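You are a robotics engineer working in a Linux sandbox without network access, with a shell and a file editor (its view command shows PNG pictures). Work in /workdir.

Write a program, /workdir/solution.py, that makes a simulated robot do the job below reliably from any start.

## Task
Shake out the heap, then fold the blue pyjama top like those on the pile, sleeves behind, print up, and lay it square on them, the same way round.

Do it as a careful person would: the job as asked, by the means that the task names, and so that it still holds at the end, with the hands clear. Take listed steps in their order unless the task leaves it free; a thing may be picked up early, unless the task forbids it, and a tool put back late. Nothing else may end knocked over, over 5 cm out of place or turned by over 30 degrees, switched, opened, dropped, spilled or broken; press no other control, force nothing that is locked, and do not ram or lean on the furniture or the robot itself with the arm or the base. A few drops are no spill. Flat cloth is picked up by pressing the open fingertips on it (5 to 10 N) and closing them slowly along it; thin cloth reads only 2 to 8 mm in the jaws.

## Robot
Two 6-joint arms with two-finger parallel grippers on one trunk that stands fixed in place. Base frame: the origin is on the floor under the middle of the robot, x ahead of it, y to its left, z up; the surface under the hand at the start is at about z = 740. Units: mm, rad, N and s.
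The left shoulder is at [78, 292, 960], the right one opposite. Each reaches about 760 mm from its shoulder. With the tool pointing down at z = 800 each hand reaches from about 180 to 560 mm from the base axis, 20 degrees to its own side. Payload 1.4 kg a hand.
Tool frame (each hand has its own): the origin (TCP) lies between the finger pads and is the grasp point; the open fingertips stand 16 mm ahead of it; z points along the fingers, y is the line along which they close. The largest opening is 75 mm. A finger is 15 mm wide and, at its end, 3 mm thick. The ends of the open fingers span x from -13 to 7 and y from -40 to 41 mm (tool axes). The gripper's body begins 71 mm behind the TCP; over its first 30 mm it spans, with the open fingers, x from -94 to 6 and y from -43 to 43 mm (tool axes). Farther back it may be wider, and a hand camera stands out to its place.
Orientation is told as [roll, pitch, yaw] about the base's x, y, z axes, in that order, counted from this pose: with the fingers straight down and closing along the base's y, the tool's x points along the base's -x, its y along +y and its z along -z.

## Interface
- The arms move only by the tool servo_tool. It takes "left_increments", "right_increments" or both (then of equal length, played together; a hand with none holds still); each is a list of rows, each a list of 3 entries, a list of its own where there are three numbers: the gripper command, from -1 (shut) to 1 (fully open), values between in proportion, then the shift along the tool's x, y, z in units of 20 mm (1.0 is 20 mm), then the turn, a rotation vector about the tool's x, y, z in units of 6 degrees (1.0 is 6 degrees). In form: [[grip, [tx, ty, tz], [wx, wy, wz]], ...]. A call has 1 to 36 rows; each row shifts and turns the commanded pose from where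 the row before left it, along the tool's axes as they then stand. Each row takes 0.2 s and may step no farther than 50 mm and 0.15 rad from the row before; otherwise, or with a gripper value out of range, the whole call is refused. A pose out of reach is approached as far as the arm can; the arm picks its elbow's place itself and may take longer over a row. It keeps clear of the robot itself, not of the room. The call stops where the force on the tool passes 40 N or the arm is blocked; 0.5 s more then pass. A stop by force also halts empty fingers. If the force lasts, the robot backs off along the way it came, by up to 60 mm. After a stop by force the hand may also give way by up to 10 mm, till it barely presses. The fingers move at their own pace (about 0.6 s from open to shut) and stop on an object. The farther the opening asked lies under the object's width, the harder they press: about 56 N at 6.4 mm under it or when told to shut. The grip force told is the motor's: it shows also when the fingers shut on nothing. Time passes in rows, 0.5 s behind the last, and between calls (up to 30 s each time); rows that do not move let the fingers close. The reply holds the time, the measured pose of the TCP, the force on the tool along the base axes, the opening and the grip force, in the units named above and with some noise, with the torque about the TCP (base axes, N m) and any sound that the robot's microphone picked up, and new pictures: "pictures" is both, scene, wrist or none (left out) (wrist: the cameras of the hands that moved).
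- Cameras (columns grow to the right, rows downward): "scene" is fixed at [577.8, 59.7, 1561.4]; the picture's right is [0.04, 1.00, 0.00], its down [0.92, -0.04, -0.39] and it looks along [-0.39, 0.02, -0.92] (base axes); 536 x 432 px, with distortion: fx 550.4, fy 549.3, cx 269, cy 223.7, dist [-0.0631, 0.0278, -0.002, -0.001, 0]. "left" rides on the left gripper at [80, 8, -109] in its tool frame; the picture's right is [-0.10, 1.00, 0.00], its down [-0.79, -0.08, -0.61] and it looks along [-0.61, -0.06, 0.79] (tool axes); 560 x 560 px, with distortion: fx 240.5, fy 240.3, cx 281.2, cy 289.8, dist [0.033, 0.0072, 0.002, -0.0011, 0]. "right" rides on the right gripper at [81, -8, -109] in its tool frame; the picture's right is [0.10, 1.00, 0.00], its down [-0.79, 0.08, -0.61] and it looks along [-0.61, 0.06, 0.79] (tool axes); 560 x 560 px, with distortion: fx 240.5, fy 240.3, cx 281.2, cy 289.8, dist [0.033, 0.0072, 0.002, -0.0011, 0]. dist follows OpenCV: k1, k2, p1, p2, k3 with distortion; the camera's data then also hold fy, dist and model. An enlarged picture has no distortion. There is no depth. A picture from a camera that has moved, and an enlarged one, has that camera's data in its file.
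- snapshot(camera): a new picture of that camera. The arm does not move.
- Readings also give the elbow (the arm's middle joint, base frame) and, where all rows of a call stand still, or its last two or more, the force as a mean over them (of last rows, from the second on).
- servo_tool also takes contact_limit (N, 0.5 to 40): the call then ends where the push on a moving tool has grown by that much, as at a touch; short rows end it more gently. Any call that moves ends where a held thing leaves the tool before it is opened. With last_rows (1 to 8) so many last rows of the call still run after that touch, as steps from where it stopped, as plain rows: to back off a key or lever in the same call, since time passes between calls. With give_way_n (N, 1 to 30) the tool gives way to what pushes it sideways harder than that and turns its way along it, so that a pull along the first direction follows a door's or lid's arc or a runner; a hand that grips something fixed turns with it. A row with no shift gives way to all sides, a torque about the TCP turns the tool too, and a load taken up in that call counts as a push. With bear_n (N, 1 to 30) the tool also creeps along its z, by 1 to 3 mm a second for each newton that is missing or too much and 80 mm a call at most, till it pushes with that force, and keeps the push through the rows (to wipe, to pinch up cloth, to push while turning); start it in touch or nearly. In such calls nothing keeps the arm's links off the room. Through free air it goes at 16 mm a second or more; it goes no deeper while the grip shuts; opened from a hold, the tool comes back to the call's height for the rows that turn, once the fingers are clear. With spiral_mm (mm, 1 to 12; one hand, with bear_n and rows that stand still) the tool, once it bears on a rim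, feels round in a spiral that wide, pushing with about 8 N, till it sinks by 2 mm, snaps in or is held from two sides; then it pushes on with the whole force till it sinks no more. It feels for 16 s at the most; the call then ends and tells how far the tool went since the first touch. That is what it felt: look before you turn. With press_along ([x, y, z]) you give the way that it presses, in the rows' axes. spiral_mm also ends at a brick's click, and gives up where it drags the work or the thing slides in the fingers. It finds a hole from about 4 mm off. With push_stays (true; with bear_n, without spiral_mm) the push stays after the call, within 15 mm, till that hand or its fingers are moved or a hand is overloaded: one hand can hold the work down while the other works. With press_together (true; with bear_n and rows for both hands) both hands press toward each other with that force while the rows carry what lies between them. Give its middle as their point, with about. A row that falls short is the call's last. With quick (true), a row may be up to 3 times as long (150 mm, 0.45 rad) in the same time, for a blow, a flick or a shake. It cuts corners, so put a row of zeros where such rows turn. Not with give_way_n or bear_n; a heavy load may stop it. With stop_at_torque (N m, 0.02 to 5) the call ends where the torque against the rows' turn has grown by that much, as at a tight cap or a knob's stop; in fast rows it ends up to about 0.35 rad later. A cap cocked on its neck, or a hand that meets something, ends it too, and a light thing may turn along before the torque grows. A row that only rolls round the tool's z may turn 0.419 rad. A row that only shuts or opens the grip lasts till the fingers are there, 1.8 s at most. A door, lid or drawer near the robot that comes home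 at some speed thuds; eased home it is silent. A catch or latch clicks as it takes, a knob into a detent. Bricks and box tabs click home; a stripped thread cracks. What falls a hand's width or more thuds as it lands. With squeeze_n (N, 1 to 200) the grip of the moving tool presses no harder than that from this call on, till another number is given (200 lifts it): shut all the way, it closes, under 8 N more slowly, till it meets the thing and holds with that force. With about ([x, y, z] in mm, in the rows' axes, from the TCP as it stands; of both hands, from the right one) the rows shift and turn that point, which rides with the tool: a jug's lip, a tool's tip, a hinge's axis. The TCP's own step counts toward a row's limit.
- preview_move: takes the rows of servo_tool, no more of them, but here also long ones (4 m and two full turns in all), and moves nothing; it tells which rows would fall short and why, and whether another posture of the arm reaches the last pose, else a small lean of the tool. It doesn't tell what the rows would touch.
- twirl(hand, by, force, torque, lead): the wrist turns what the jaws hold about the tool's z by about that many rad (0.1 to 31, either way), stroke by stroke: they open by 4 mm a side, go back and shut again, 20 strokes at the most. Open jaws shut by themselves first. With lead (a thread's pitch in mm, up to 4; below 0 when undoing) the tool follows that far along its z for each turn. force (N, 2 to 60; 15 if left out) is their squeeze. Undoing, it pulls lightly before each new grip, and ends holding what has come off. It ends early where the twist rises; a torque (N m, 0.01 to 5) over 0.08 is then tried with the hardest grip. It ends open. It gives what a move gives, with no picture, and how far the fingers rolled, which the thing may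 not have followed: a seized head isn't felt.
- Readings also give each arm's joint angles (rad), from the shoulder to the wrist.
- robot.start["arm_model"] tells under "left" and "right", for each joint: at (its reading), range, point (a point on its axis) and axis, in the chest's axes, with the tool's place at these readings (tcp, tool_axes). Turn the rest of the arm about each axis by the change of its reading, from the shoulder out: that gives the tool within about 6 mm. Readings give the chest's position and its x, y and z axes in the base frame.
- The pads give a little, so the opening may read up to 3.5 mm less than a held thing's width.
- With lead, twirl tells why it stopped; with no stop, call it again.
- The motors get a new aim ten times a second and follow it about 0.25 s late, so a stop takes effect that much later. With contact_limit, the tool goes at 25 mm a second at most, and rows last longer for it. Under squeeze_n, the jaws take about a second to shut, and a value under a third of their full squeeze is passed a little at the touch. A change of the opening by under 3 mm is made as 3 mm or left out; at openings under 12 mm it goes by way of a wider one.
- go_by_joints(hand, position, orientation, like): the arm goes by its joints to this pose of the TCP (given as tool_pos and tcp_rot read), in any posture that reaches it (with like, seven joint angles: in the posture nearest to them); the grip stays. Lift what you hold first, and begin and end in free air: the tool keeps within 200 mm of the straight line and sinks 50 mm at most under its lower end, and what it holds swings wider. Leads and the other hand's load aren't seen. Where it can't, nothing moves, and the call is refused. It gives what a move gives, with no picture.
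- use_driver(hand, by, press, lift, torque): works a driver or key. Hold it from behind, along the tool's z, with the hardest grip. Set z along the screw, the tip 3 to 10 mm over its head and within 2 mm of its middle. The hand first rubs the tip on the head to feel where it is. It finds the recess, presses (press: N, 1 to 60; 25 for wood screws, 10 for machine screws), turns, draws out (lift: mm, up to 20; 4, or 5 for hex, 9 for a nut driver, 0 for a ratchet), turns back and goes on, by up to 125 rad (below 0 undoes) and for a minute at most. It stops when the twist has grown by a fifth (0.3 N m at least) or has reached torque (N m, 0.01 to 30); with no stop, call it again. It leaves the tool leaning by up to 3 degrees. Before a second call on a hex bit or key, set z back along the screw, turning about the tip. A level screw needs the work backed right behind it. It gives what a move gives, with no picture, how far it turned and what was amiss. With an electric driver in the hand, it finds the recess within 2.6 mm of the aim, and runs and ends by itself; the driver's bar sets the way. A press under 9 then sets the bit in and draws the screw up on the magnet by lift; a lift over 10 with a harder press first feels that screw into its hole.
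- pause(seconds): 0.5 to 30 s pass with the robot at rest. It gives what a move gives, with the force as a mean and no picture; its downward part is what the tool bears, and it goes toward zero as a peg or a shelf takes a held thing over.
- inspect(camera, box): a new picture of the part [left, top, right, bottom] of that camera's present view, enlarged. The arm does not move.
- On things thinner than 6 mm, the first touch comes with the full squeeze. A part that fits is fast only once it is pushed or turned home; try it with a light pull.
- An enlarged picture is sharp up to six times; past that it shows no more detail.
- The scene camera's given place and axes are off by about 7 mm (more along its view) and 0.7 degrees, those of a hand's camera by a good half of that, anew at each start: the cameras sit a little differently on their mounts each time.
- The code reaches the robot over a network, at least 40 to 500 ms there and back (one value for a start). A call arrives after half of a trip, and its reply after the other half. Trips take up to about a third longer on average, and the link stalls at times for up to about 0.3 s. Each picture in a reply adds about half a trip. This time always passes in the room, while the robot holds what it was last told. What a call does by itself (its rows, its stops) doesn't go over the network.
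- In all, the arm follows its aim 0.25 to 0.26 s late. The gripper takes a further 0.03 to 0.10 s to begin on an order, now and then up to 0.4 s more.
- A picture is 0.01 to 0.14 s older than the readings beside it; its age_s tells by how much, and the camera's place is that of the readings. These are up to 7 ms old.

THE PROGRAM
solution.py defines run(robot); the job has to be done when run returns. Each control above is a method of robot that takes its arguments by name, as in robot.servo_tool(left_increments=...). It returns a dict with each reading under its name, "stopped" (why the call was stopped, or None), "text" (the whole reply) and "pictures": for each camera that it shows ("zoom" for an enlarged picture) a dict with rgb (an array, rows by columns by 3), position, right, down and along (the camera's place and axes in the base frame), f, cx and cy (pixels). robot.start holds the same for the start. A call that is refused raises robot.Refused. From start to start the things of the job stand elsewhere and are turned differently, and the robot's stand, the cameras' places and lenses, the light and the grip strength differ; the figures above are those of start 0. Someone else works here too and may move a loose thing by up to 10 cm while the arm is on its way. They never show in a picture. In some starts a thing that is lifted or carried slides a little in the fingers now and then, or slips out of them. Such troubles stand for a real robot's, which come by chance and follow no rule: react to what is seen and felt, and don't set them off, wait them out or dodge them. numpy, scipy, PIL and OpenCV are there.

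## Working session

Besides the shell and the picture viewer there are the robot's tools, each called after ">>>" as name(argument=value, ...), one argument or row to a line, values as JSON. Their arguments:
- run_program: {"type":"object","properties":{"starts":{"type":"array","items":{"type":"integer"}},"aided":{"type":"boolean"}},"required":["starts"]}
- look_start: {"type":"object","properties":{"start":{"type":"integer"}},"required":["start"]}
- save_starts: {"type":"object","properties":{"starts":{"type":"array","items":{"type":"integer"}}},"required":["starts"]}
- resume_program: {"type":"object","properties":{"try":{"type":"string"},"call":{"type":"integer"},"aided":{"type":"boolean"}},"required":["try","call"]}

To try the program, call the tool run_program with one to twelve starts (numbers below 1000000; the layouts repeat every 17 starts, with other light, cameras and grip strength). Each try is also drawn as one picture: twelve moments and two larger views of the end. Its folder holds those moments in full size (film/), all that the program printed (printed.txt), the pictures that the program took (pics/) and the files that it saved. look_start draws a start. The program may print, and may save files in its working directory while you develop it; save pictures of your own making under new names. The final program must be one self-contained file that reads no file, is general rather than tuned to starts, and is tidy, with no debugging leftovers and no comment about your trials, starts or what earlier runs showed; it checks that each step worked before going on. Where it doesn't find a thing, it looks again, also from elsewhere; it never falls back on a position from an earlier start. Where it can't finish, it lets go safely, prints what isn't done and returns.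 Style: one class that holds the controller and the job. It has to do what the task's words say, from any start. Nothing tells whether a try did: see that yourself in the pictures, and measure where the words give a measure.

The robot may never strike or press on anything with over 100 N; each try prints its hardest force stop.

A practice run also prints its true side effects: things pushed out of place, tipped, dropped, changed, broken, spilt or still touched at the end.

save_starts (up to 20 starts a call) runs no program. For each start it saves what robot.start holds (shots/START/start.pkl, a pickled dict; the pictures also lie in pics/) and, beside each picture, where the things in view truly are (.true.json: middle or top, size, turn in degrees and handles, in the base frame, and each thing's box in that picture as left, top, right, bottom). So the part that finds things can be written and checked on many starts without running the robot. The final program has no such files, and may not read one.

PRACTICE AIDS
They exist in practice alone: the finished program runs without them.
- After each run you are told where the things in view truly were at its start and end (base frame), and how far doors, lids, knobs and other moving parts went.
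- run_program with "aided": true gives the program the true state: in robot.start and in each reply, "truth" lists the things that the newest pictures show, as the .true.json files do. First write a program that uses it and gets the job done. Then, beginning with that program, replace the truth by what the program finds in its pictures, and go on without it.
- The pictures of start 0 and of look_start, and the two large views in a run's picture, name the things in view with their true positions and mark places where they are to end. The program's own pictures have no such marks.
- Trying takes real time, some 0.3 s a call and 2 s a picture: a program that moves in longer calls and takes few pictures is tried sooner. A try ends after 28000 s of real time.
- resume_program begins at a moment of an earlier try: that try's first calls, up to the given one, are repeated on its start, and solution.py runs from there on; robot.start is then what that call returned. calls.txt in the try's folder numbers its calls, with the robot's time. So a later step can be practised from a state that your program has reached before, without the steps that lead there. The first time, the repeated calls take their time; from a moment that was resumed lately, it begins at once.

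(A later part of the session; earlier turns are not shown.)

```bash
cd /workdir && cat dev/h_job.py dev/z_dev.py dev/exp15.py dev/mk.sh
```

```text
    # ------------------------------------------------------------------- job

    def see_top(self, guess, s, z):
        """The top's outline from above a guessed frame's place s, and its own frame, from its print at height z."""
        outline = self.find_top(self.look(guess.xy(s, 0)), (TABLE_Z + 2 + z) / 2)
        frames = {view["camera"]: frame for view in outline.views if (frame := self.print_frame(view, guess, z))}
        if not frames:
            raise Setback("the print does not show")
        moon = np.mean([frame.xy(*MOON) for frame in frames.values()], axis=0)
        self.print_offsets = {hand: np.clip(frame.xy(*MOON) - moon, -20, 20) for hand, frame in frames.items()}
        return outline, Frame(moon, bearing(sum(unit(frame.heading) for frame in frames.values()))).moved(*-MOON)

    def cuffs(self, outline):
        """The sleeves' ends, the left hand's first: beside the print if that shows, else the outline's farthest points."""
        cells = self.cells_of(outline)
        hull = cv2.convexHull(cells.astype(np.float32))[:, 0].astype(float)
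        guess = Frame(cells.mean(axis=0), self.spread_at.heading + 160).moved(*-MOON)
        top = np.ptp(hull, axis=0).max() > 300 and self.print_frame(outline.views[-1], guess, outline.z, 130, 80)
        if top:
            s, t = top.st(hull).T
            return hull[[np.argmax(side * t - 0.5 * np.abs(s - 105)) for side in (-1, 1)]]
        apart = np.linalg.norm(hull[:, None] - hull, axis=2)
        ends = hull[list(np.unravel_index(apart.argmax(), apart.shape))]
        return ends[np.argsort(ends @ unit(-55))]

    def cuff_grasps(self, outline):
        """Grasps at the cuffs; a cuff that its hand cannot reach is first drawn closer by the other."""
        for _ in range(4):
            ends = self.cuffs(outline)
            axis = bearing(ends[0] - ends[1])
            points = {hand: at_height(Frame(end, axis).xy(*inset), TABLE_Z + 3) for hand, end, inset in zip(HANDS, ends, CUFF_INSETS)}
            reaches = {hand: np.linalg.norm((points[hand] - ARM_BASE[hand])[:2]) for hand in HANDS}
            near, far = sorted(HANDS, key=reaches.get)
            grasps = reaches[far] < CUFF_REACH and self.grasps_at(points, axis + CUFF_CLOSING, 20)
            if grasps:
                return grasps, outline
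            self.park(far)
            self.pinch(self.grasps_at({near: points[far]}, axis + CUFF_CLOSING, 30), outline, 30, hover=120)
            toward = bearing(self.spread_at.xy(450, 130 if far == "left" else -130) - points[far][:2])
            goal = points[far][:2] + np.clip(reaches[far] - 580, 60, 190) * unit(toward)
            self.carry(self.ways_through([({near: points[far] + UP * 25}, 15), ({near: at_height(goal, TABLE_Z + 14)}, 15)], twist=40), step=25)
            self.let_go([near], rise=110)
            outline = self.find_top(self.look(ends.mean(axis=0)))
        raise Setback("the top cannot be reached as it lies")

    def shake_out(self, outline):
        """Lifts the top by its cuffs, stretches and shakes it, and lays it on its front with the hem far and free."""
        self.pinch(*self.cuff_grasps(outline), CUFF_OPENING, hover=120, force=6)
        frame, spins = self.spread_at, (0, CUFF_SPIN)
        self.carry({hand: raised(self.aim(hand), 120) for hand in HANDS})
        self.carry(self.pair(frame, [(450, 260, 30)], 350, 15, spins), by_joints=True)
        for width in (420, 460, 500):
            self.carry(self.pair(frame, [(440, 350, 35)], width, 15, spins), settle=1)
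            if width - self.hands_apart() > 22:
                break
        width = min(width, self.hands_apart() + 10)
        self.shake(80, 2)
        self.carry(self.pair(frame, CUFF_LAY[:1], width, 15, spins), step=35, settle=2)
        self.carry(self.pair(frame, CUFF_LAY[1:], width, 15, spins), step=38)
        self.let_go(opening=30)
        return self.find_top(self.look(frame.xy(450, 0)))

    def spread(self, outline):
        """Lifts the top by the corners of its hem and lays it flat on its back."""
        frame = self.spread_at
        cells = frame.st(self.cells_of(outline))
        cells = cells[cells[:, 0] > cells[:, 0].max() - 110]
        corners = np.array([cells[np.argmax(cells @ (1, 0.8 * side))] for side in (1, -1)])
        hem = Frame(frame.xy(*corners.mean(axis=0)), frame.heading + bearing(corners[0] - corners[1]) - 90)
        width = np.linalg.norm(corners[0] - corners[1])
        self.note("hem", corners.round().tolist(), round(width))
        if not 270 < width < 340:
            raise Setback("the hem does not lie free")
        points = self.abreast(hem, [(-HEM_INSET[0], 2, 0)], width - 2 * HEM_INSET[1])[0][0]
        self.pinch(self.grasps_at(points, hem.heading + HEM_CLOSING, 25), outline, HEM_OPENING, force=6)
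        width = self.hands_apart() + HEM_TAUT
        self.carry(self.ways_through(self.abreast(frame, [(560, 150, 30), (460, 400, 45)], width - 20), heading=frame.heading, twist=25))
        self.carry(self.ways_through(self.abreast(frame, [(460, 480, 55)], width), heading=frame.heading, twist=25), settle=1)
        self.note("hem width", round(width), round(self.hands_apart()))
        self.shake(80, 2)
        self.lay(self.ways_through(self.abreast(frame, HEM_LAY, width), heading=frame.heading, twist=25), 4)

    def lay(self, ways, rest):
        """Carries the top to the start of ways, lets it come to rest, lays it along them and lets go."""
        self.carry({hand: way[0] for hand, way in ways.items()}, step=35, settle=rest)
        self.carry({hand: way[1:] for hand, way in ways.items()}, step=30, settle=1)
        self.let_go()

    def halve(self, leeway):
        """Lifts the flat top by its sides at half its length, and lays it down with the lower half behind."""
        outline, top = self.see_top(self.spread_at.moved(HEM_LAY[-1][0] + 405, 0, 180), 200, TABLE_Z + 6)
        cells = top.st(self.cells_of(outline))
        sides = np.array([np.percentile(np.r_[0, cells[np.abs(cells[:, 0] - s) < 6, 1]], (0, 100)) for s in (250, 280, 310)]).mean(axis=0)
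        self.note("FLAT", round(top.heading), "s", cells[:, 0].min().round(), cells[:, 0].max().round(), "sides", sides)
        if max(np.abs(sides - (-153, 153)).max(), cells[:, 0].min() - 10, 395 - cells[:, 0].max()) > 22 * leeway:
            raise Setback("the top does not lie flat")
        middle = top.moved(HALF_LENGTH, sides.mean(), 180 + MID_SKEW)
        points = self.abreast(middle, [(0, 2, 0)], np.ptp(sides) - 2 * MID_INSET)[0][0]
        self.pinch(self.grasps_at(points, middle.heading + 180, reversal=1.2), outline, MID_OPENING, by_print=top.heading)
        width = self.hands_apart() + MID_TAUT
        self.carry(self.ways_through(self.abreast(middle, [(0, 100, 15), (0, 200, 25), (0, 290, 30)], width), twist=25), step=40)
        self.shake(40, 1)
        self.note("mid width", round(np.ptp(sides) - 2 * MID_INSET), round(width), round(self.hands_apart()))
        self.lay(self.ways_through(self.abreast(self.halve_at, HALF_LAY, width), wrap(self.halve_at.heading - middle.heading),
                                   self.halve_at.heading, twist=HALF_TWIST), 3)

    def see_half(self, leeway):
        """The halved top's outline, its frame and its length from the collar to the fold."""
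        outline, printed = self.see_top(self.halve_at.moved(228, 0, 180), 120, TABLE_Z + 14)
        cells, across = printed.st(self.cells_of(outline)), np.arange(-90, 91, 10)
        slope, length = np.polyfit(across, [cells[np.abs(cells[:, 1] - t) < 5, 0].max(initial=0) for t in across], 1)
        skew = np.degrees(np.arctan(slope))
        top = printed.moved(*MOON, -skew / 2).moved(*-MOON)
        cells = top.st(self.cells_of(outline))
        body = cells[np.abs(cells[:, 1]) < SIDE_FOLD, 0]
        self.note("HALF L", round(length), "skew", round(skew, 1), "packet", cells.min(axis=0).round(), cells.max(axis=0).round(), "body", body.min().round())
        if max(abs(length - 217) / 16, abs(skew) / 8, abs(body.min()) / 22) > leeway:
            raise Setback("the fold across the top is not straight")
        return outline, top, length

    def pile_offsets(self):
        """How far across the pile each hand finds it from where the right one saw it."""
        self.park("right")
        off = self.pile.st(self.see_pile(self.pile, hand="left").origin)
        self.note("left offset", off)
        return {"left": at_height(np.clip(off[1], -20, 20) * OFFSET_GAIN * unit(self.pile.heading + 90), 0), "right": np.zeros(3)}

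    def fold_onto_pile(self, leeway):
        """Lifts the halved top along one side's fold, so that this sleeve hangs behind, and lays it on the pile over the other."""
        offsets = self.pile_offsets()
        outline, top, length = self.see_half(1.5 * leeway)
        cells = top.st(self.cells_of(outline))
        # The pinch at the shoulder has to catch the hem below it too.
        ends = {"right": np.clip(2 * length - 416, 26, 50) + SHOULDER_INSET,
                "left": cells[np.abs(cells[:, 1] - SIDE_FOLD) < 6, 0].max() - FOLD_INSET}
        points = {hand: at_height(top.xy(ends[hand], SIDE_FOLD), TABLE_Z + 3) for hand in HANDS}
        grasps = self.pinch(self.grasps_at(points, top.heading + 90), outline, LINE_OPENING, force=LINE_FORCE, spread=30,
                            by_print=top.heading + 90)
        for inward in (12, 24):
            if self.reply["right_finger_gap"] > LINE_GAP:
                break
            self.note("thin", self.reply["right_finger_gap"])
            self.jaws(["right"], LINE_OPENING)
            self.move({"right": raised(self.pose("right"), 30)})
            self.press_and_close({"right": (grasps["right"][0] + at_height(inward * unit(top.heading), 0), grasps["right"][1])},
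                                 LINE_OPENING, LINE_FORCE + 1)
            ends["right"] += 12
        middle, width = (ends["left"] + ends["right"]) / 2, self.hands_apart() + LINE_TAUT
        line = top.moved(middle, SIDE_FOLD, -90)
        self.carry(self.ways_through(self.abreast(line, [(5, 60, 10), (30, 200, 20), (40, 340, 30)], width), twist=25), step=40)
        across = self.pile.moved(length / 2 - middle + LAY_FORWARD, 0, 90)
        self.carry(self.ways_through(self.abreast(across, [(-80, 345, 30)], width, PILE_Z), wrap(across.heading - line.heading), twist=25), settle=2)
        self.note("line width", ends, round(width), round(self.hands_apart()))
        stations = [({hand: point + offsets[hand] for hand, point in points.items()}, tilt)
                    for points, tilt in self.abreast(across, PILE_LAY, width, PILE_Z)]
        self.carry(self.ways_through(stations, heading=across.heading, twist=25), step=25, settle=1)
        self.jaws(HANDS, 25)
        self.move({hand: backed(self.aim(hand), 30) for hand in HANDS}, step=20)
        self.move(self.ways_through([({hand: tips_of(self.aim(hand)) + at_height(30 * unit(across.heading + side * 90), 70)
                                       for hand, side in zip(HANDS, (1, -1))}, 10)], twist=40), step=30)

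    def inspect_result(self):
        """How far the folded top's edges (fold, collar, and both sides) lie outside those of the pile."""
        self.park("left")
        view, grid = self.look_down(self.pile.origin), self.pile.grid((-220, 220), (-220, 220))
        cells = grid.cells((self.patches([view], grid, (PILE_Z + 6, PILE_Z + 20), "top") + [np.ones(grid.shape, bool)])[0])
        self.note("RESULT", cells.min(axis=0), cells.max(axis=0), "area", len(cells) * 4)

    def put_down(self):
        """Lays whatever the hands still hold on the table, lets go and lifts both hands clear."""
        place = self.spread_at.moved(330, 0) if self.pile is self.home else self.halve_at
        stations = self.abreast(place, [(180, 260, 30), (30, 30, 10)], np.clip(self.hands_apart(), 200, 280))
        holding = [hand for hand in HANDS if self.holds(hand)]
        for hand in HANDS:
            if hand not in holding:
                self.jaws([hand], 40.0)
                self.move({hand: raised(self.aim(hand), max(TABLE_Z + 120 - self.aim(hand)[0][2], 1))})
                self.park(hand)
        if holding:
            self.move(self.ways_through([({hand: points[hand] for hand in holding}, tilt) for points, tilt in stations], twist=90), step=30)
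            self.let_go(holding, 40.0, 110)

    def work(self):
        outline = self.survey()
        self.plan_layout()
        for leeway in (1.0, 1.2, 1.5, 2.0):
            try:
                self.spread(self.shake_out(outline))
                self.halve(leeway)
                self.see_half(leeway)
                self.fetch_pile()
                self.fold_onto_pile(leeway)
                break
            except Setback as setback:
                self.note("SETBACK", setback)
                self.put_down()
                if self.pile is not self.home:
                    self.return_pile(False)
                outline = self.find_top(self.look(self.spread_at.xy(480, 0)))
        else:
            raise Unfinished("the top is not folded")
        self.inspect_result()
        self.return_pile(True)
        self.park("right")

import os, time, pickle
np.set_printoptions(precision=1, suppress=True, linewidth=200, legacy='1.25')
KNOWN = ['t', 'chest position', 'chest axes', 'stops so far'] + [h + '_' + k for h in HANDS for k in ('tool_pos', 'tcp_rot', 'ft_force', 'moment', 'finger_gap', 'gripper_force', 'joint angles', 'elbow', 'mean force')]
class Dev(TopFolder):
    def __init__(s, robot):
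        s.logf = open('log.txt', 'w'); s.t0 = time.time(); s.nd = 0; s.seen = {}; s.track = []
        s.N = int(os.getcwd().split('start')[-1].split('_')[0])
        super().__init__(robot)
    def log(s, *a):
        s.logf.write(' '.join(str(x) for x in a) + '\n'); s.logf.flush()
    note = log
    def play(s, paths, **kw):
        ok = super().play(paths, **kw); L = s.reply
        for t in L.get('truth', []): s.seen[next((k for k in ('blue', 'orange', 'green') if k in t['name']), 'x')] = t
        if len(next(iter(paths.values()))) <= 36:
            s.log('t %.1f real %d' % (L['t'], time.time() - s.t0), [l for l in L['text'].split('\n') if l.split(':')[0] not in KNOWN and 'joints allow' not in l] or '',
              *['| %s %s e%s F%s g%s' % (h[0], np.round(p[-1][0]).astype(int), np.round(s.pose(h)[0] - p[-1][0]).astype(int), np.round(L[h+'_ft_force']).astype(int), L[h+'_finger_gap']) for h, p in paths.items()])
        return ok
    def dump(s, name, views, F, **extra):
        s.nd += 1; views = [dict({k: x for k, x in v.items() if k != 'masks'}, rgb=v['rgb'].astype(np.float16)) for v in views]
        state = {k: (('F', v.origin, v.heading) if isinstance(v, Frame) else v) for k, v in s.__dict__.items() if k not in ('robot', 'logf', 'reply', 'views', 'down', 'pushes_home')}
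        pickle.dump(dict(state=state, views=views, truth=dict(s.seen), frame=(F.origin, F.heading), **extra), open('%02d_%s.pkl' % (s.nd, name), 'wb'))
    def true(s, key='orange'):
        t = s.seen.get(key); return t and Frame(t['centre'], t['yaw'] + 90)
    def shake_out(s, *a):
        r = super().shake_out(*a); s.dump('flap', r.views, s.spread_at); return r
    def see_top(s, guess, at, z):
        O, F = super().see_top(guess, at, z); s.dump('flat' if at > 150 else 'hem', O.views, F or guess); t = s.seen.get('blue')
        if t and F: s.log('TRUE neck', F.st(np.array(t['neck'])).round(), 'own', F.st(np.array(t['own_corners'])).round().astype(int).tolist(), 'top', t['top_z'])
        return O, F
    def cuffs(s, O):
        r = super().cuffs(O); s.dump('cuffs', O.views, Frame(r.mean(0), 0).moved(-210, 0), ends=r); s.log('cuffs', r.round().tolist()); return r
    def look_down(s, *a, **k):
        s.down = super().look_down(*a, **k); return s.down
    def see_pile(s, near, covered=False, hand='right'):
        try: Q = super().see_pile(near, covered, hand)
        except Unfinished: s.dump('pile', [s.down] if hasattr(s, 'down') else [], near.moved(114.5, 0, 180)); raise
        T, G = s.true(), s.true('green'); s.dump('push' if covered else 'pile', [s.down], (T or Q).moved(114.5, 0, 180))
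        if T and G: s.log('PILE', hand, 'true', T.origin, T.heading, 'seen', T.st(Q.origin), round(wrap(Q.heading - T.heading)), 'green', T.st(G.origin), G.heading - T.heading)
        if covered: s.score('score')
        if T and G: s.track.append((getattr(s, 'last_push', None), np.r_[T.origin, T.heading], np.r_[G.origin, G.heading], np.r_[Q.origin, Q.heading])); s.last_push = None; pickle.dump(s.track, open('track.pkl', 'wb'))
        return Q
    def score(s, tag):
        t, Q = s.seen.get('blue'), s.true()
        if t and Q: s.log(tag, 'corners', Q.st(np.array(t['corners'])).round().astype(int).tolist(), 'neck', Q.st(np.array(t['neck'])).round(), 'top', t['top_z'], 'own', Q.st(np.array(t['own_corners'])).round().astype(int).tolist())
    def inspect_result(s):
        r = super().inspect_result(); s.dump('end', [s.down], s.pile.moved(114.5, 0, 180)); s.score('SCORE'); return r
    def plan_layout(s):
        super().plan_layout(); s.log('LAYOUT', *[(F.origin.round(), round(F.heading)) for F in (s.home, s.spread_at.moved(500, 0), s.halve_at.moved(114, 0), s.pile_at)], [int(t[1]) for t in s.table])
def run(robot):
    s = Exp(robot); V = VAR.get(s.N, {}); s.log(s.N, V); globals().update(V)
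    try: s.work()
    except Exception as e:
        import traceback; s.log('EXC', repr(e)[:200], [(f.name, f.lineno) for f in traceback.extract_tb(e.__traceback__)])
PUSH = False
class Exp(Dev):
    def return_pile(s, covered):
        if PUSH or not covered: super().return_pile(covered)
T20 = dict(HALF_LAY=[(290, 250, 35), (260, 205, 35), (150, 140, 30), (50, 55, 25), (10, 12, 20)])
DRAG = dict(HALF_LAY=[(290, 250, 35), (275, 190, 35), (180, 160, 35), (100, 105, 35), (45, 50, 40), (10, 12, 45)])
M34 = dict(MID_OPENING=34)
VAR = {0: {}, 2: {}, 3: dict(M34), 4: dict(DRAG), 5: dict(T20), 6: dict(DRAG, **M34), 8: dict(T20, **M34), 9: {}, 10: dict(DRAG), 12: dict(M34), 13: dict(DRAG, **M34), 16: {}}
#!/bin/bash
cd /workdir; cat dev/[a-y]_*.py dev/z_dev.py dev/$1.py > solution.py; python3 -c "import ast;ast.parse(open('solution.py').read())"
```

```bash
cd /workdir && cat dev/fake.py tmp/poses.py tmp/sh.py dev/st.py tmp/laymap.py
```

```text
"""dry run of solution.py against a kinematic stand-in with recorded pictures (catches crashes only)"""
import sys, os, pickle, numpy as np
from scipy.spatial.transform import Rotation as Rot
N=int(sys.argv[1]); d=f'/workdir/tmp/dry_start{N}'; os.makedirs(d,exist_ok=True); os.chdir(d)
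G={}; exec(compile(open('/workdir/solution.py').read(),'solution.py','exec'),G)
import cv2
st=pickle.load(open(f'/workdir/shots/{N%17}/start.pkl','rb')); R0=np.diag([-1.,1,-1])
class Fake:
    class Refused(Exception): pass
    def __init__(s):
        s.start=st; s.p={h:(np.array(st[h+'_tool_pos']),Rot.from_euler('xyz',st[h+'_tcp_rot']).as_matrix()@R0) for h in ('left','right')}; s.t=0; s.g=dict(left=75,right=75)
    def rep(s,cams=()):
        r=dict(st,text='',stopped=None,t=s.t,pictures={c:st['pictures'][c] for c in cams},truth=[])
        for h,(p,R) in s.p.items(): r[h+'_tool_pos']=p.tolist(); r[h+'_tcp_rot']=Rot.from_matrix(R@R0).as_euler('xyz').tolist(); r[h+'_finger_gap']=max(3,s.g[h])
        return r
    def servo_tool(s,pictures=None,quick=False,**k):
        for h in s.p:
            rows=k.get(h+'_increments')
            if not rows: continue
            assert len(rows)<=36; p,R=s.p[h]
            for g,t,w in rows:
                assert np.linalg.norm(t)*20<=(150 if quick else 50) and np.linalg.norm(w)*np.radians(6)<=(.45 if quick else .15),(t,w)
                p=p+R@np.array(t)*20; R=R@Rot.from_rotvec(np.array(w)*np.radians(6)).as_matrix(); s.g[h]=(g+1)*37.5
                q=G['joints_for'](h,(p,R))
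                if q is None or (q<G['JOINT_MIN']).any() or (q>G['JOINT_MAX']).any(): print('ROW OUT',s.t,h,p.round(),None if q is None else q.round(2))
            s.p[h]=p,R; n=len(rows)
        s.t+=n*.2+.5
        return s.rep(dict(both=('scene','left','right'),wrist=('left','right'),scene=('scene',)).get(pictures,()))
    def snapshot(s,camera): return s.rep([camera])

LY=pickle.load(open('/workdir/tmp/layouts.pkl','rb'))[N%17]; Frame=G['Frame']; E=G['Exp']; W=dict(pile=Frame(LY['home'],LY['home'][2]))
def shape(F,f):
    g=Frame(F.xy(200,0),0,(-500,500),(-500,500)); a,b=F.st(g.points(0)).transpose(2,0,1); return G['Outline'](g,f(a,b),744,[None])
shirt=lambda a,b:((a>np.maximum(0.53*(abs(b)-53),0))&(a<410)&(abs(b)<153))|((a>90)&(a<180)&(abs(b)<220))
def survey(s):
    s.table=LY['table']; s.home=s.pile=W['pile']; s.room_yaw=0; s.look_down(s.home.origin); g=Frame(LY['heap'].mean(0),0); m=np.zeros(g.shape,np.uint8)
    cv2.fillConvexPoly(m,cv2.convexHull(((g.st(LY['heap'])+400)/2)[:,::-1].astype(np.int32)),1); W['heap']=m; W['g']=g; return G['Outline'](g,m>0,744,[None])
def find_top(s,views,z=0):
    import inspect; s.views=views
    if inspect.stack()[1].function=='cuff_grasps':
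        g=W['g']; p=G['tips_of'](W['drop']); cv2.line(W['heap'],(200,200),tuple(((g.st(p)+400)/2)[::-1].astype(int).tolist()),1,12); return G['Outline'](g,W['heap']>0,744,[None])
    return shape(s.spread_at,lambda a,b:(a>350)&(a<630)&(abs(b)<152))
def see_top(s,guess,at,z): s.views=s.look(guess.xy(at,0)); return shape(guess,shirt if at>150 else lambda a,b:shirt(a,b)&(a<226)),guess
def see_pile(s,near,covered=False,hand='right'): s.look_down(near.origin,hand); return W['pile']
def wrapm(name,after):
    old=getattr(E,name)
    def f(s,*a,**k): r=old(s,*a,**k); after(s,r,*a); return r
    setattr(E,name,f)
wrapm('draw_pile',lambda s,r,p,goal:W.update(pile=goal)); wrapm('next_push',lambda s,r,*a:r and W.update(pile=r[2])); wrapm('let_go',lambda s,r,*a:W.update(drop=s.aim('left')))
E.survey=survey; E.find_top=find_top; E.see_top=see_top; E.see_pile=see_pile; E.print_frame=lambda s,v,g,*a:g if v else None; E.locate=lambda s,v:v; E.find_lines=lambda s,v:v; E.outline_shift=lambda s,*a:(np.zeros(2),1.); E.dump=lambda *a,**k:None
op=E.play; GAP=[999,0]
def play(s,paths,**k):
    g=s.least_gap(paths)
    if g<GAP[0]: GAP[:]=g,f.t
    return op(s,paths,**k)
E.play=play
f=Fake(); G['run'](f); L=open('log.txt').read().split('\n'); print(N,'t',round(f.t),'gap',np.round(GAP),'pushes',sum(l.startswith('push to') for l in L),[l for l in L if l.startswith('EXC')])
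import sys,re
src=open('/workdir/dev/fake.py').read().replace("f=Fake(); G['run'](f)","""
owt=E.ways_through
def wt(s,stations,*a,**k):
    import inspect
    r=owt(s,stations,*a,**k)
    if inspect.stack()[1].function in sys.argv[2].split(','):
        print(inspect.stack()[1].function, 't',round(f.t))
        for i in range(len(stations)):
            print('  ',*['%s %s tilt %2.0f to %4.0f close %4.0f slope %3.0f |'%(h[0],G['tips_of'](w[i]).round(),np.degrees(np.arccos(-w[i][1][2,2])),G['bearing'](w[i][1][:,2]),G['bearing'](w[i][1][:,1]),np.degrees(np.arcsin(w[i][1][2,1]))) for h,w in r.items()], round(G['gap_between']({h:w[i] for h,w in r.items()})) if len(r)==2 else '')
    return r
E.ways_through=wt
f=Fake(); G['run'](f)""")
exec(src)
exec(open('/workdir/dev/off.py').read())
import re
def parse(l):
    out={}
    for m in re.finditer(r'\| (l|r) \[([^\]]*)\] e\[([^\]]*)\] F\[([^\]]*)\] g([\d.]+)',l): out[m[1]]=(np.array(m[2].split(),float),np.array(m[3].split(),float),float(m[5]))
    return out
for dname in sorted(sum([glob.glob(f'runs/{r}_start*') for r in sys.argv[1:]],[])):
    fs=glob.glob(dname+'/*_end.pkl')
    if not fs: continue
    s,d=revive(fs[0]); v=d['views'][0]; G0=s.pile.moved(108,0,180); P=s.print_frame(v,G0,812,60,20)
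    g=s.pile.grid((-220,220),(-220,220)); c=g.cells(s.patches([v],g,(PILE_Z+6,PILE_Z+20),'top')[0]); ts=np.arange(-65,66,10)
    sl=np.polyfit(ts,[c[abs(c[:,1]-t)<4,0].min() for t in ts],1); ss=np.arange(-80,61,10)
    far=np.polyfit(ss,[c[abs(c[:,0]-a)<4,1].max() for a in ss],1); near=np.polyfit(ss,[c[abs(c[:,0]-a)<4,1].min() for a in ss],1)
    L=open(dname+'/log.txt').read().split('\n'); i=max(k for k,l in enumerate(L) if l.startswith('line width')); hi=parse(L[i-1]); end=parse(L[i+1])
    j=max(k for k,l in enumerate(L[:i]) if l.startswith('shift right')); rows=[parse(l) for l in L[j:i-2] if l.startswith('t ')]
    pin={h:[r[h] for r in rows if h in r][-1] for h in 'lr'}
    s2,d2=revive(sorted(glob.glob(dname+'/*_hem.pkl'))[-1]); fr={v['camera'][0]:s2.print_frame(v,Frame(*d2['frame']),754) for v in d2['views']}; H=Frame(*d2['frame'])
    tt={h:H.st(pin[h][0][:2]+pin[h][1][:2]-(fr[h].xy(*MOON)-H.xy(*MOON))).round() for h in 'lr'}
    A=Frame((0,0),s.pile.heading)
    print(dname[5:].ljust(12),'pile %4.0f'%s.pile.heading,'print %5.1f'%(wrap(P.heading-G0.heading) if P else 99),'moon',s.pile.st(P.xy(*MOON)).round() if P else '','fold %5.1f %4.0f'%(np.degrees(-np.arctan(sl[0])),sl[1]),'far %5.1f %3.0f near %5.1f %3.0f'%(np.degrees(far[0]),far[1],np.degrees(near[0]),near[1]),'| dz',hi['r'][1][2]-hi['l'][1][2],'hi',A.st(hi['l'][1]).round(),A.st(hi['r'][1]).round(),'pin',tt['l'],tt['r'],'top',d['truth']['blue']['top_z'])
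exec(open('/workdir/dev/off.py').read())
# usage: st.py run 'starts|*' 'name[:i],...' [res] [cols]   (i = index among the dumps of that name)
run=sys.argv[1]; starts=sys.argv[2].split(',') if sys.argv[2]!='*' else sorted([d.split('start')[1] for d in glob.glob(f'runs/{run}_start*')],key=lambda k:int(k.split('_')[0])); names=sys.argv[3].split(','); res=float(sys.argv[4]) if len(sys.argv)>4 else 2
ims=[]
for k in starts:
    for n in names:
        n,_,i=n.partition(':'); fs=sorted(glob.glob(f'runs/{run}_start{k}/[0-9]*_{n}.pkl'))
        if i: fs=fs[int(i):][:1]
        if not fs: ims.append(np.zeros((10,10,3),np.uint8)); continue
        for f in fs:
            s,d=revive(f); F=Frame(*d['frame']); sr,tr,z,k_=((-70,300),(-185,185),785 if n=='pile' else 800,.711) if n in('end','pile','push') else ((200,720),(-260,260),744,1) if n=='flap' else ((-146,374),(-260,260),750,1) if n=='hem' else ((-50,470),(-260,260),744,1)
            g=Frame(F.origin,F.heading,sr,tr,res*k_); P=g.points(z); acc=0; W=0
            for v in d['views']:
                u,w=s.project(v,P); ok=cv2.remap(s.colours(v)['clear'].astype(np.uint8),u,w,cv2.INTER_NEAREST)*1e9/np.linalg.norm(P-v['position'],axis=-1)**3; ok=(ok/10)**16+1e-60*(u>0)
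                acc=acc+cv2.remap(v['rgb'],u,w,cv2.INTER_CUBIC)*ok[...,None]; W=W+ok
            im=((acc/np.maximum(W,1e-90)[...,None]).clip(0,2)**0.8*235).clip(0,255).astype(np.uint8)
            c=lambda a,b:(int((b-tr[0])/g.cell),int((a-sr[0])/g.cell))
            if n in('end','pile','push'): cv2.rectangle(im,c(0,-95),c(229,95),(255,60,60),1)
            for e,col in zip(d.get('ends',[]),((255,0,0),(0,255,0))): cv2.circle(im,c(*F.st(e)),4,col,1)
            ims.append(label(im[::-1,::-1],f'{k} {os.path.basename(f)[:-4]}'))
save('tmp/a.png',grid(ims,int(sys.argv[5]) if len(sys.argv)>5 else 6))
exec(open('/workdir/dev/off.py').read())
LY=pickle.load(open('tmp/layouts.pkl','rb')); ims=[]
for k in eval(sys.argv[1]):
    s,d=revive(f'tmp/sv{k}.pkl'); s.table=LY[k]['table']; h=LY[k]['home']; s.home=Frame(h,h[2]); s.plan_layout()
    box=(-300,1000,-1100,600); res=3; im=mosaic(s,d['views'],box,res).copy(); P=plane(box,res,740)
    im[np.abs(s.on_table(P[...,:2]))<3]=(255,0,0); im[np.abs(off_platform(P[...,:2]))<2]=(0,0,0)
    for hnd in HANDS: im[np.abs(np.linalg.norm(P[...,:2]-ARM_BASE[hnd][:2],axis=2)-640)<1.5]=(120,120,120)
    def poly(F,pts,c): cv2.polylines(im,[np.array([px(F.xy(*p),box,res) for p in pts])],True,c,1)
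    shirt=[(0,53),(50,155),(110,230),(180,200),(175,155),(430,155)]; shirt=shirt+[(a,-b) for a,b in shirt[::-1]]
    poly(s.spread_at.moved(HEM_LAY[-1][0]+420,0,180),shirt,(0,0,255)); poly(s.halve_at.moved(228,0,180),[(min(a,220),b) for a,b in shirt],(0,160,160)); poly(s.spread_at,[(345,250),(345,-250),(630,-155),(630,155)],(160,0,160))
    for F in (s.home,s.pile_at): poly(F,[(114,94),(130,0),(114,-94),(-114,-94),(-114,94)],(200,100,0))
    ims.append(label(im,str(k)))
save('tmp/a.png',grid(ims,3))
```

```bash
cd /workdir && cut -c1-260 runs/030_start16/log.txt | tail -120
```

```text
t 158.5 real 739  | l [ 294  109 1110] e[  4  -5 -12] F[ 0  1 -3] g30.2 | r [ 268 -183 1110] e[-4  6 -6] F[ 0 -1 -3] g29.8
hem [[621.0, 199.0], [629.0, -100.0]] 298
t 163.6 real 746  | l [652 137 828] e[ 0  5 -4] F[0 1 1] g30.2 | r [ 664 -144  827] e[-10  -4   5] F[-2  0  0] g32.9
shift left [9. 9.] [10.5  6.1] 0.84
shift right [ 1. -7.] [ 3.3 -3.1] 0.97
t 165.7 real 749  | l [657 153 780] e[2 4 2] F[0 1 2] g30.2 | r [ 661 -157  779] e[-5 -1 14] F[0 0 1] g32.9
t 167.8 real 760  | l [656 150 746] e[6 5 5] F[-1  0  2] g33.1 | r [ 665 -157  745] e[-3  0 15] F[2 0 0] g29.8
t 170.1 real 775  | l [656 150 721] e[10  8  7] F[-2  1  2] g0.0 | r [ 665 -157  730] e[ 7  4 28] F[-6 -1  5] g4.4
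missed ['left']
t 171.2 real 782  | l [656 150 721] e[ 9 10  3] F[1 0 0] g31.9
t 172.7 real 792  | l [662 143 827] e[  2   7 -21] F[ 3  0 -2] g39.9
t 174.2 real 801  | l [657 153 780] e[-1  2 -7] F[-8  0  0] g39.9
t 175.7 real 809  | l [657 152 746] e[ 5  1 12] F[-7  1  4] g39.9
t 177.4 real 817  | l [657 152 728] e[ 2  2 -4] F[-2  0  0] g0.0
missed ['left']
t 178.4 real 822  | l [657 152 728] e[ 9  8 -2] F[2 1 0] g31.9
t 179.9 real 830  | l [662 143 827] e[ -4   8 -24] F[-2  0 -3] g48.1
t 181.4 real 837  | l [657 153 780] e[-1  3 -3] F[-7  0  1] g48.1
t 182.9 real 843  | l [658 151 746] e[ 5  2 12] F[-8  0  4] g48.1
t 184.6 real 849  | l [658 151 728] e[ 5  1 10] F[-2  0  2] g0.0
missed ['left']
t 185.6 real 853  | l [658 151 728] e[9 5 5] F[ 5 -1  1] g31.9
SETBACK a pinch finds no cloth
t 186.6 real 857  | l [658 151 728] e[11  8  4] F[11  0 -1] g39.7
t 187.8 real 864  | l [657 151 860] e[  1   9 -19] F[ 3  0 -1] g39.9
t 190.9 real 882  | l [ 290  300 1090] e[ 4 -3  0] F[ 2 -2  3] g39.9
t 195.8 real 917  | r [ 403 -201  787] e[-2  5  5] F[3 0 1] g4.4
t 196.8 real 922  | r [ 403 -201  787] e[-3  4  5] F[0 1 2] g40.5
t 198.1 real 925  | r [ 404 -201  898] e[-11   0  -5] F[ 1  0 -3] g40.5
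t 200.2 real 929  | l [ 318  102 1110] e[ 0 -1 -6] F[-3  3 -4] g39.9 | r [ 295 -176 1110] e[-5  8 -4] F[ 1  0 -2] g40.5
cuffs [[592.0, 62.0], [470.0, -334.0]]
t 204.0 real 934  | l [578  49 880] e[-5 -1 -8] F[-4  2  0] g29.8 | r [ 481 -328  880] e[-14   3   0] F[-4  1  0] g30.4
shift left [15.  7.] [0. 0.] 0.72
shift right [ -3. -10.] [-1.2 -9. ] 0.93
t 206.6 real 938  | l [571  46 782] e[-2  2 -2] F[-12   7   0] g29.8 | r [ 478 -338  782] e[-5  1  9] F[0 0 2] g30.4
t 208.0 real 944  | l [572  44 748] e[ 7 -1 15] F[-6  4  5] g29.8 | r [ 482 -339  748] e[-6  0 11] F[-2  1  2] g30.4
t 214.1 real 981  | l [572  44 732] e[22 -9 29] F[-5  3  7] g3.0 | r [ 482 -339  742] e[-6  0 16] F[-3  1  6] g1.5
t 215.6 real 991  | l [572  44 852] e[  1   4 -22] F[-8  4 -2] g3.0 | r [ 482 -339  862] e[-12   2  -6] F[ 1  0 -2] g1.5
t 217.3 real 999  | l [ 481  121 1017] e[  5   1 -13] F[ 8 -4  3] g3.0 | r [ 489 -235 1016] e[-8  8 -4] F[-1  0 -2] g1.5
t 218.7 real 1005  | l [ 469  156 1107] e[  6  -4 -16] F[ 0 -2 -3] g3.0 | r [ 479 -271 1106] e[-10   9 -10] F[-2  0 -3] g1.5
t 219.8 real 1010  | l [ 469  176 1107] e[  3  -4 -13] F[ 4 -3  3] g3.0 | r [ 479 -291 1106] e[-11  10  -9] F[ 1  2 -2] g1.5
t 220.8 real 1015  | l [ 469  196 1107] e[  2  -9 -11] F[ 4 -4  2] g2.9 | r [ 480 -311 1106] e[-11  13  -8] F[-1  2 -3] g1.5
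t 222.3 real 1020  | l [ 469  196 1107] e[ 1 -7 -5] F[-5 -1 -5] g2.9 | r [ 480 -311 1106] e[-10  11   3] F[-7  2 -5] g1.5
t 224.8 real 1029  | l [ 685  196 1102] e[ -5  -7 -10] F[-7 -1 -2] g2.9 | r [ 696 -302 1102] e[-16   9   3] F[-5  1 -3] g1.5
t 228.4 real 1043  | l [381 187 771] e[ 8 -2  2] F[-1  0  1] g2.9 | r [ 392 -304  771] e[-2  5  3] F[2 2 1] g1.5
t 229.5 real 1048  | l [381 187 771] e[6 0 1] F[0 1 2] g29.8 | r [ 392 -304  771] e[-2  3  4] F[-1  0  2] g29.4
t 230.6 real 1052  | l [380 187 843] e[ -2   2 -12] F[-1  1 -2] g29.8 | r [ 391 -304  842] e[-10   0  -6] F[ 1  0 -3] g29.4
t 233.2 real 1058  | l [ 294  109 1110] e[  3  -2 -15] F[ 0  2 -3] g29.8 | r [ 268 -183 1110] e[-5  7 -6] F[2 0 0] g29.4
hem [[594.0, 190.0], [610.0, -110.0]] 301
t 238.6 real 1065  | l [627 128 828] e[-3 -2 -1] F[2 0 2] g32.9 | r [ 645 -155  828] e[-8  1  3] F[-6 -1  0] g32.5
shift left [12. 12.] [13.9  8. ] 0.95
shift right [  6. -10.] [ 8.2 -5.7] 0.96
t 240.8 real 1067  | l [636 144 780] e[-4  0 -2] F[-6  0  0] g32.9 | r [ 649 -171  780] e[-4  1 14] F[1 1 2] g32.5
t 242.2 real 1071  | l [640 144 746] e[ 4  0 12] F[-2  0  4] g33.1 | r [ 651 -171  746] e[-4  0 14] F[-6  0  4] g29.6
t 248.4 real 1100  | l [640 144 728] e[12  0 23] F[-2  1  4] g0.0 | r [ 651 -171  729] e[ 6  4 29] F[-4  0  5] g3.2
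missed ['left']
t 249.5 real 1106  | l [640 144 728] e[22  8 23] F[-3  2  3] g31.9
t 251.0 real 1115  | l [640 136 828] e[ -3   5 -23] F[-2  0 -2] g39.9
t 252.5 real 1124  | l [636 144 780] e[-4 -2 -2] F[-5  0  2] g39.9
t 254.0 real 1133  | l [639 146 746] e[ 2 -1 12] F[-7  1  4] g39.9
t 255.7 real 1142  | l [639 146 729] e[12 -3 25] F[-5  1  5] g0.0
missed ['left']
t 256.8 real 1147  | l [639 146 729] e[22  8 21] F[1 1 3] g31.7
t 258.3 real 1155  | l [640 136 828] e[ -3   4 -19] F[ 1  0 -1] g47.9
t 259.8 real 1163  | l [636 144 780] e[ 1 -1 -1] F[-6  1  0] g47.9
t 261.3 real 1170  | l [636 145 746] e[ 6 -1 13] F[ 3 -2  3] g47.9
t 263.0 real 1180  | l [636 145 729] e[13 -5 28] F[-6  1  6] g2.3
t 265.9 real 1196  | l [ 490   85 1153] e[  2  -7 -19] F[-2  3 -5] g2.1 | r [ 497 -196 1155] e[-6  8 -6] F[-4 -2 -6] g3.2
t 267.4 real 1203  | l [ 487   95 1231] e[  2  -7 -20] F[ 4 -2  4] g1.9 | r [ 494 -206 1233] e[-8 11 -8] F[-1  0 -3] g3.2
hem width 294 276
t 268.9 real 1209  | l [ 487   95 1231] e[-2 -3 -7] F[-2  2 -3] g1.9 | r [ 494 -206 1233] e[-15   8   1] F[-4 -1 -6] g3.2
t 272.2 real 1221  | l [ 743  102 1197] e[  0  -3 -12] F[-8  2 -2] g1.7 | r [ 748 -202 1199] e[-15   5   4] F[-7  0 -3] g3.2
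t 277.7 real 1240  | l [348  90 771] e[ 6 -3 -1] F[ 2 -1  1] g1.7 | r [ 354 -208  771] e[-1  1  3] F[1 0 0] g3.0
t 278.8 real 1244  | l [348  90 771] e[ 6 -3 -1] F[1 0 2] g25.6 | r [ 354 -208  771] e[-1  1  3] F[1 0 1] g26.0
t 279.9 real 1248  | l [351  91 842] e[ -3   1 -15] F[-3  2 -1] g25.6 | r [ 356 -208  842] e[-11  -2  -8] F[ 3  1 -3] g26.0
t 282.3 real 1250  | l [ 350   95 1110] e[  2  -4 -14] F[ 0  2 -5] g25.6 | r [ 328 -169 1110] e[-6  6 -9] F[ 0 -1 -4] g26.0
TRUE neck [ 46. -14.] own [[240, -112], [354, 155], [124, 203], [155, -144]] top 774.0
FLAT -172 s 23.0 377.0 sides [-148.6  147.7]
t 286.4 real 1254  | l [458  88 829] e[ 1  1 -3] F[-1 -1  2] g43.7 | r [ 490 -176  829] e[-11   0   4] F[-4  0  0] g44.1
shift left [3. 4.] [5.5 2.9] 0.96
shift right [ 0. -1.] [-5.7 -1.5] 1.0
t 288.5 real 1256  | l [463  92 781] e[1 3 0] F[0 0 2] g43.7 | r [ 485 -180  781] e[-4  1 10] F[1 1 1] g44.1
t 290.0 real 1261  | l [462  90 747] e[ 2  3 12] F[-4  2  7] g43.5 | r [ 488 -181  747] e[-2  2 12] F[1 0 3] g44.1
t 296.1 real 1293  | l [462  90 736] e[ 8  0 22] F[-1  0 11] g3.6 | r [ 488 -181  737] e[-1  2 20] F[-2  0  7] g3.6
t 298.8 real 1307  | l [ 451   99 1046] e[  0  -3 -17] F[-2  2 -5] g3.2 | r [ 485 -186 1045] e[ -7  -1 -10] F[-3 -1 -4] g3.6
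t 299.9 real 1311  | l [ 451   99 1046] e[ 0 -3 -4] F[-4  4 -4] g3.2 | r [ 485 -186 1045] e[-9  2 -6] F[-4 -2 -4] g3.6
mid width 256 275 269
t 303.4 real 1326  | l [670 -98 996] e[  1   1 -13] F[-9  4  0] g3.2 | r [ 405 -204 1006] e[-3  6 -3] F[4 2 2] g3.6
t 306.9 real 1340 ["right hand out of reach, approached as far as the arm can: row 14 (row 14: the arm would meet the robot's body; short by 18.0 mm and 0.017 rad)"] | l [573 159 765] e[1 1 1] F[ 2 -1  2] g3.0 | r [311  62 767] e[  0 -12  12] F[-2 -7  0] g3.6
SETBACK an arm was stopped
t 312.4 real 1366  | l [402  85 787] e[ 7 -8  2] F[ 0 -2  3] g3.0 | r [ 402 -200  787] e[2 4 7] F[1 0 2] g3.6
t 313.4 real 1370  | l [402  85 787] e[ 6 -7  1] F[1 0 1] g40.1 | r [ 402 -200  787] e[2 4 6] F[ 0 -1  0] g39.5
t 314.7 real 1376  | l [402  85 897] e[ -2   2 -14] F[-2  0 -2] g40.1 | r [ 402 -200  899] e[-2  2 -9] F[-1 -1 -3] g39.5
t 318.5 real 1381  | l [ 318  102 1110] e[  7  -6 -13] F[ 0  0 -2] g40.1 | r [ 295 -176 1110] e[ 0  7 -5] F[ 2  0 -1] g39.5
cuffs [[471.0, 97.0], [491.0, -231.0]]
t 322.6 real 1385  | l [469  83 880] e[-6 -1 -6] F[-4  2 -1] g30.0 | r [ 499 -222  880] e[-5 -1  3] F[-7 -2 -1] g29.6
shift left [ 8. 10.] [5.2 7.5] 0.92
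shift right [-4.  0.] [-3.6  0.5] 0.99
t 325.2 real 1389  | l [473  89 782] e[ 1 -1 -2] F[0 0 2] g30.0 | r [ 494 -223  782] e[2 1 9] F[1 0 2] g29.6
t 326.6 real 1397  | l [472  90 748] e[ 4 -3 14] F[-1  0  7] g29.8 | r [ 493 -224  748] e[ 2  1 12] F[0 1 4] g29.6
t 328.9 real 1410  | l [472  90 742] e[10 -7 19] F[ 3 -1 10] g3.8 | r [ 493 -224  742] e[ 2  2 17] F[-3  0  6] g2.7
t 330.1 real 1417  | l [472  90 862] e[ -1  -2 -18] F[-1  0 -2] g3.6 | r [ 493 -224  862] e[ 1  3 -8] F[-2  0 -2] g2.5
t 332.6 real 1429  | l [ 481  121 1017] e[  5  -8 -12] F[ 5 -3  2] g3.6 | r [ 489 -235 1016] e[-2 14 -4] F[6 2 3] g2.7
t 334.1 real 1436  | l [ 469  156 1107] e[ 10 -33 -11] F[ 0 -5 -2] g3.6 | r [ 479 -271 1106] e[ 0 35 -7] F[-2  6 -4] g2.7
t 335.6 real 1442  | l [ 469  156 1107] e[  7 -27   6] F[-4 -2 -3] g3.6 | r [ 479 -271 1106] e[-2 37  5] F[-6  4 -5] g2.7
t 338.4 real 1452  | l [ 686  132 1102] e[ -3 -10  -8] F[-5 -1 -2] g3.6 | r [ 694 -238 1102] e[-10  15   0] F[-4  1 -3] g2.7
t 342.0 real 1467  | l [382 123 771] e[ 14 -12   5] F[ 2 -2  1] g3.6 | r [ 390 -240  771] e[ 7 13  3] F[1 2 2] g2.5
t 343.0 real 1471  | l [382 123 771] e[ 8 -8  4] F[ 0 -1  2] g29.6 | r [ 390 -240  771] e[4 6 2] F[0 1 1] g29.4
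t 344.1 real 1475  | l [381 123 843] e[ 0 -3 -7] F[ 2 -2 -1] g29.6 | r [ 389 -241  842] e[-6  2 -4] F[ 3  0 -2] g29.4
t 346.5 real 1480  | l [ 294  109 1110] e[ 5 -1 -7] F[2 0 2] g29.6 | r [ 268 -183 1110] e[-2  6 -7] F[ 0 -1 -3] g29.4
hem [[595.0, 193.0], [621.0, -60.0]] 254
SETBACK the hem does not lie free
t 348.6 real 1482  | l [ 294  109 1110] e[ 5 -1 -6] F[ 2 -2  1] g39.5
t 349.5 real 1482  | l [ 294  109 1111] e[ 5 -1 -7] F[ 0  0 -1] g39.5
t 351.5 real 1483  | l [ 290  300 1090] e[ 5 -3 -4] F[3 0 3] g39.5
t 352.4 real 1484  | r [ 268 -183 1110] e[-1  6 -6] F[ 0 -1 -1] g39.5
t 353.2 real 1484  | r [ 268 -183 1111] e[-2  6 -6] F[ 0 -1 -3] g39.5
t 354.9 real 1485  | r [ 290 -300 1090] e[-2  4 -1] F[2 2 3] g39.5
t 357.1 real 1488  | l [ 318  102 1110] e[  1   5 -10] F[-4  4 -6] g39.5 | r [ 295 -176 1110] e[-6  3 -4] F[-1 -2 -3] g39.5
EXC Unfinished('the top is not folded') [('run', 1418), ('work', 1362)]
```

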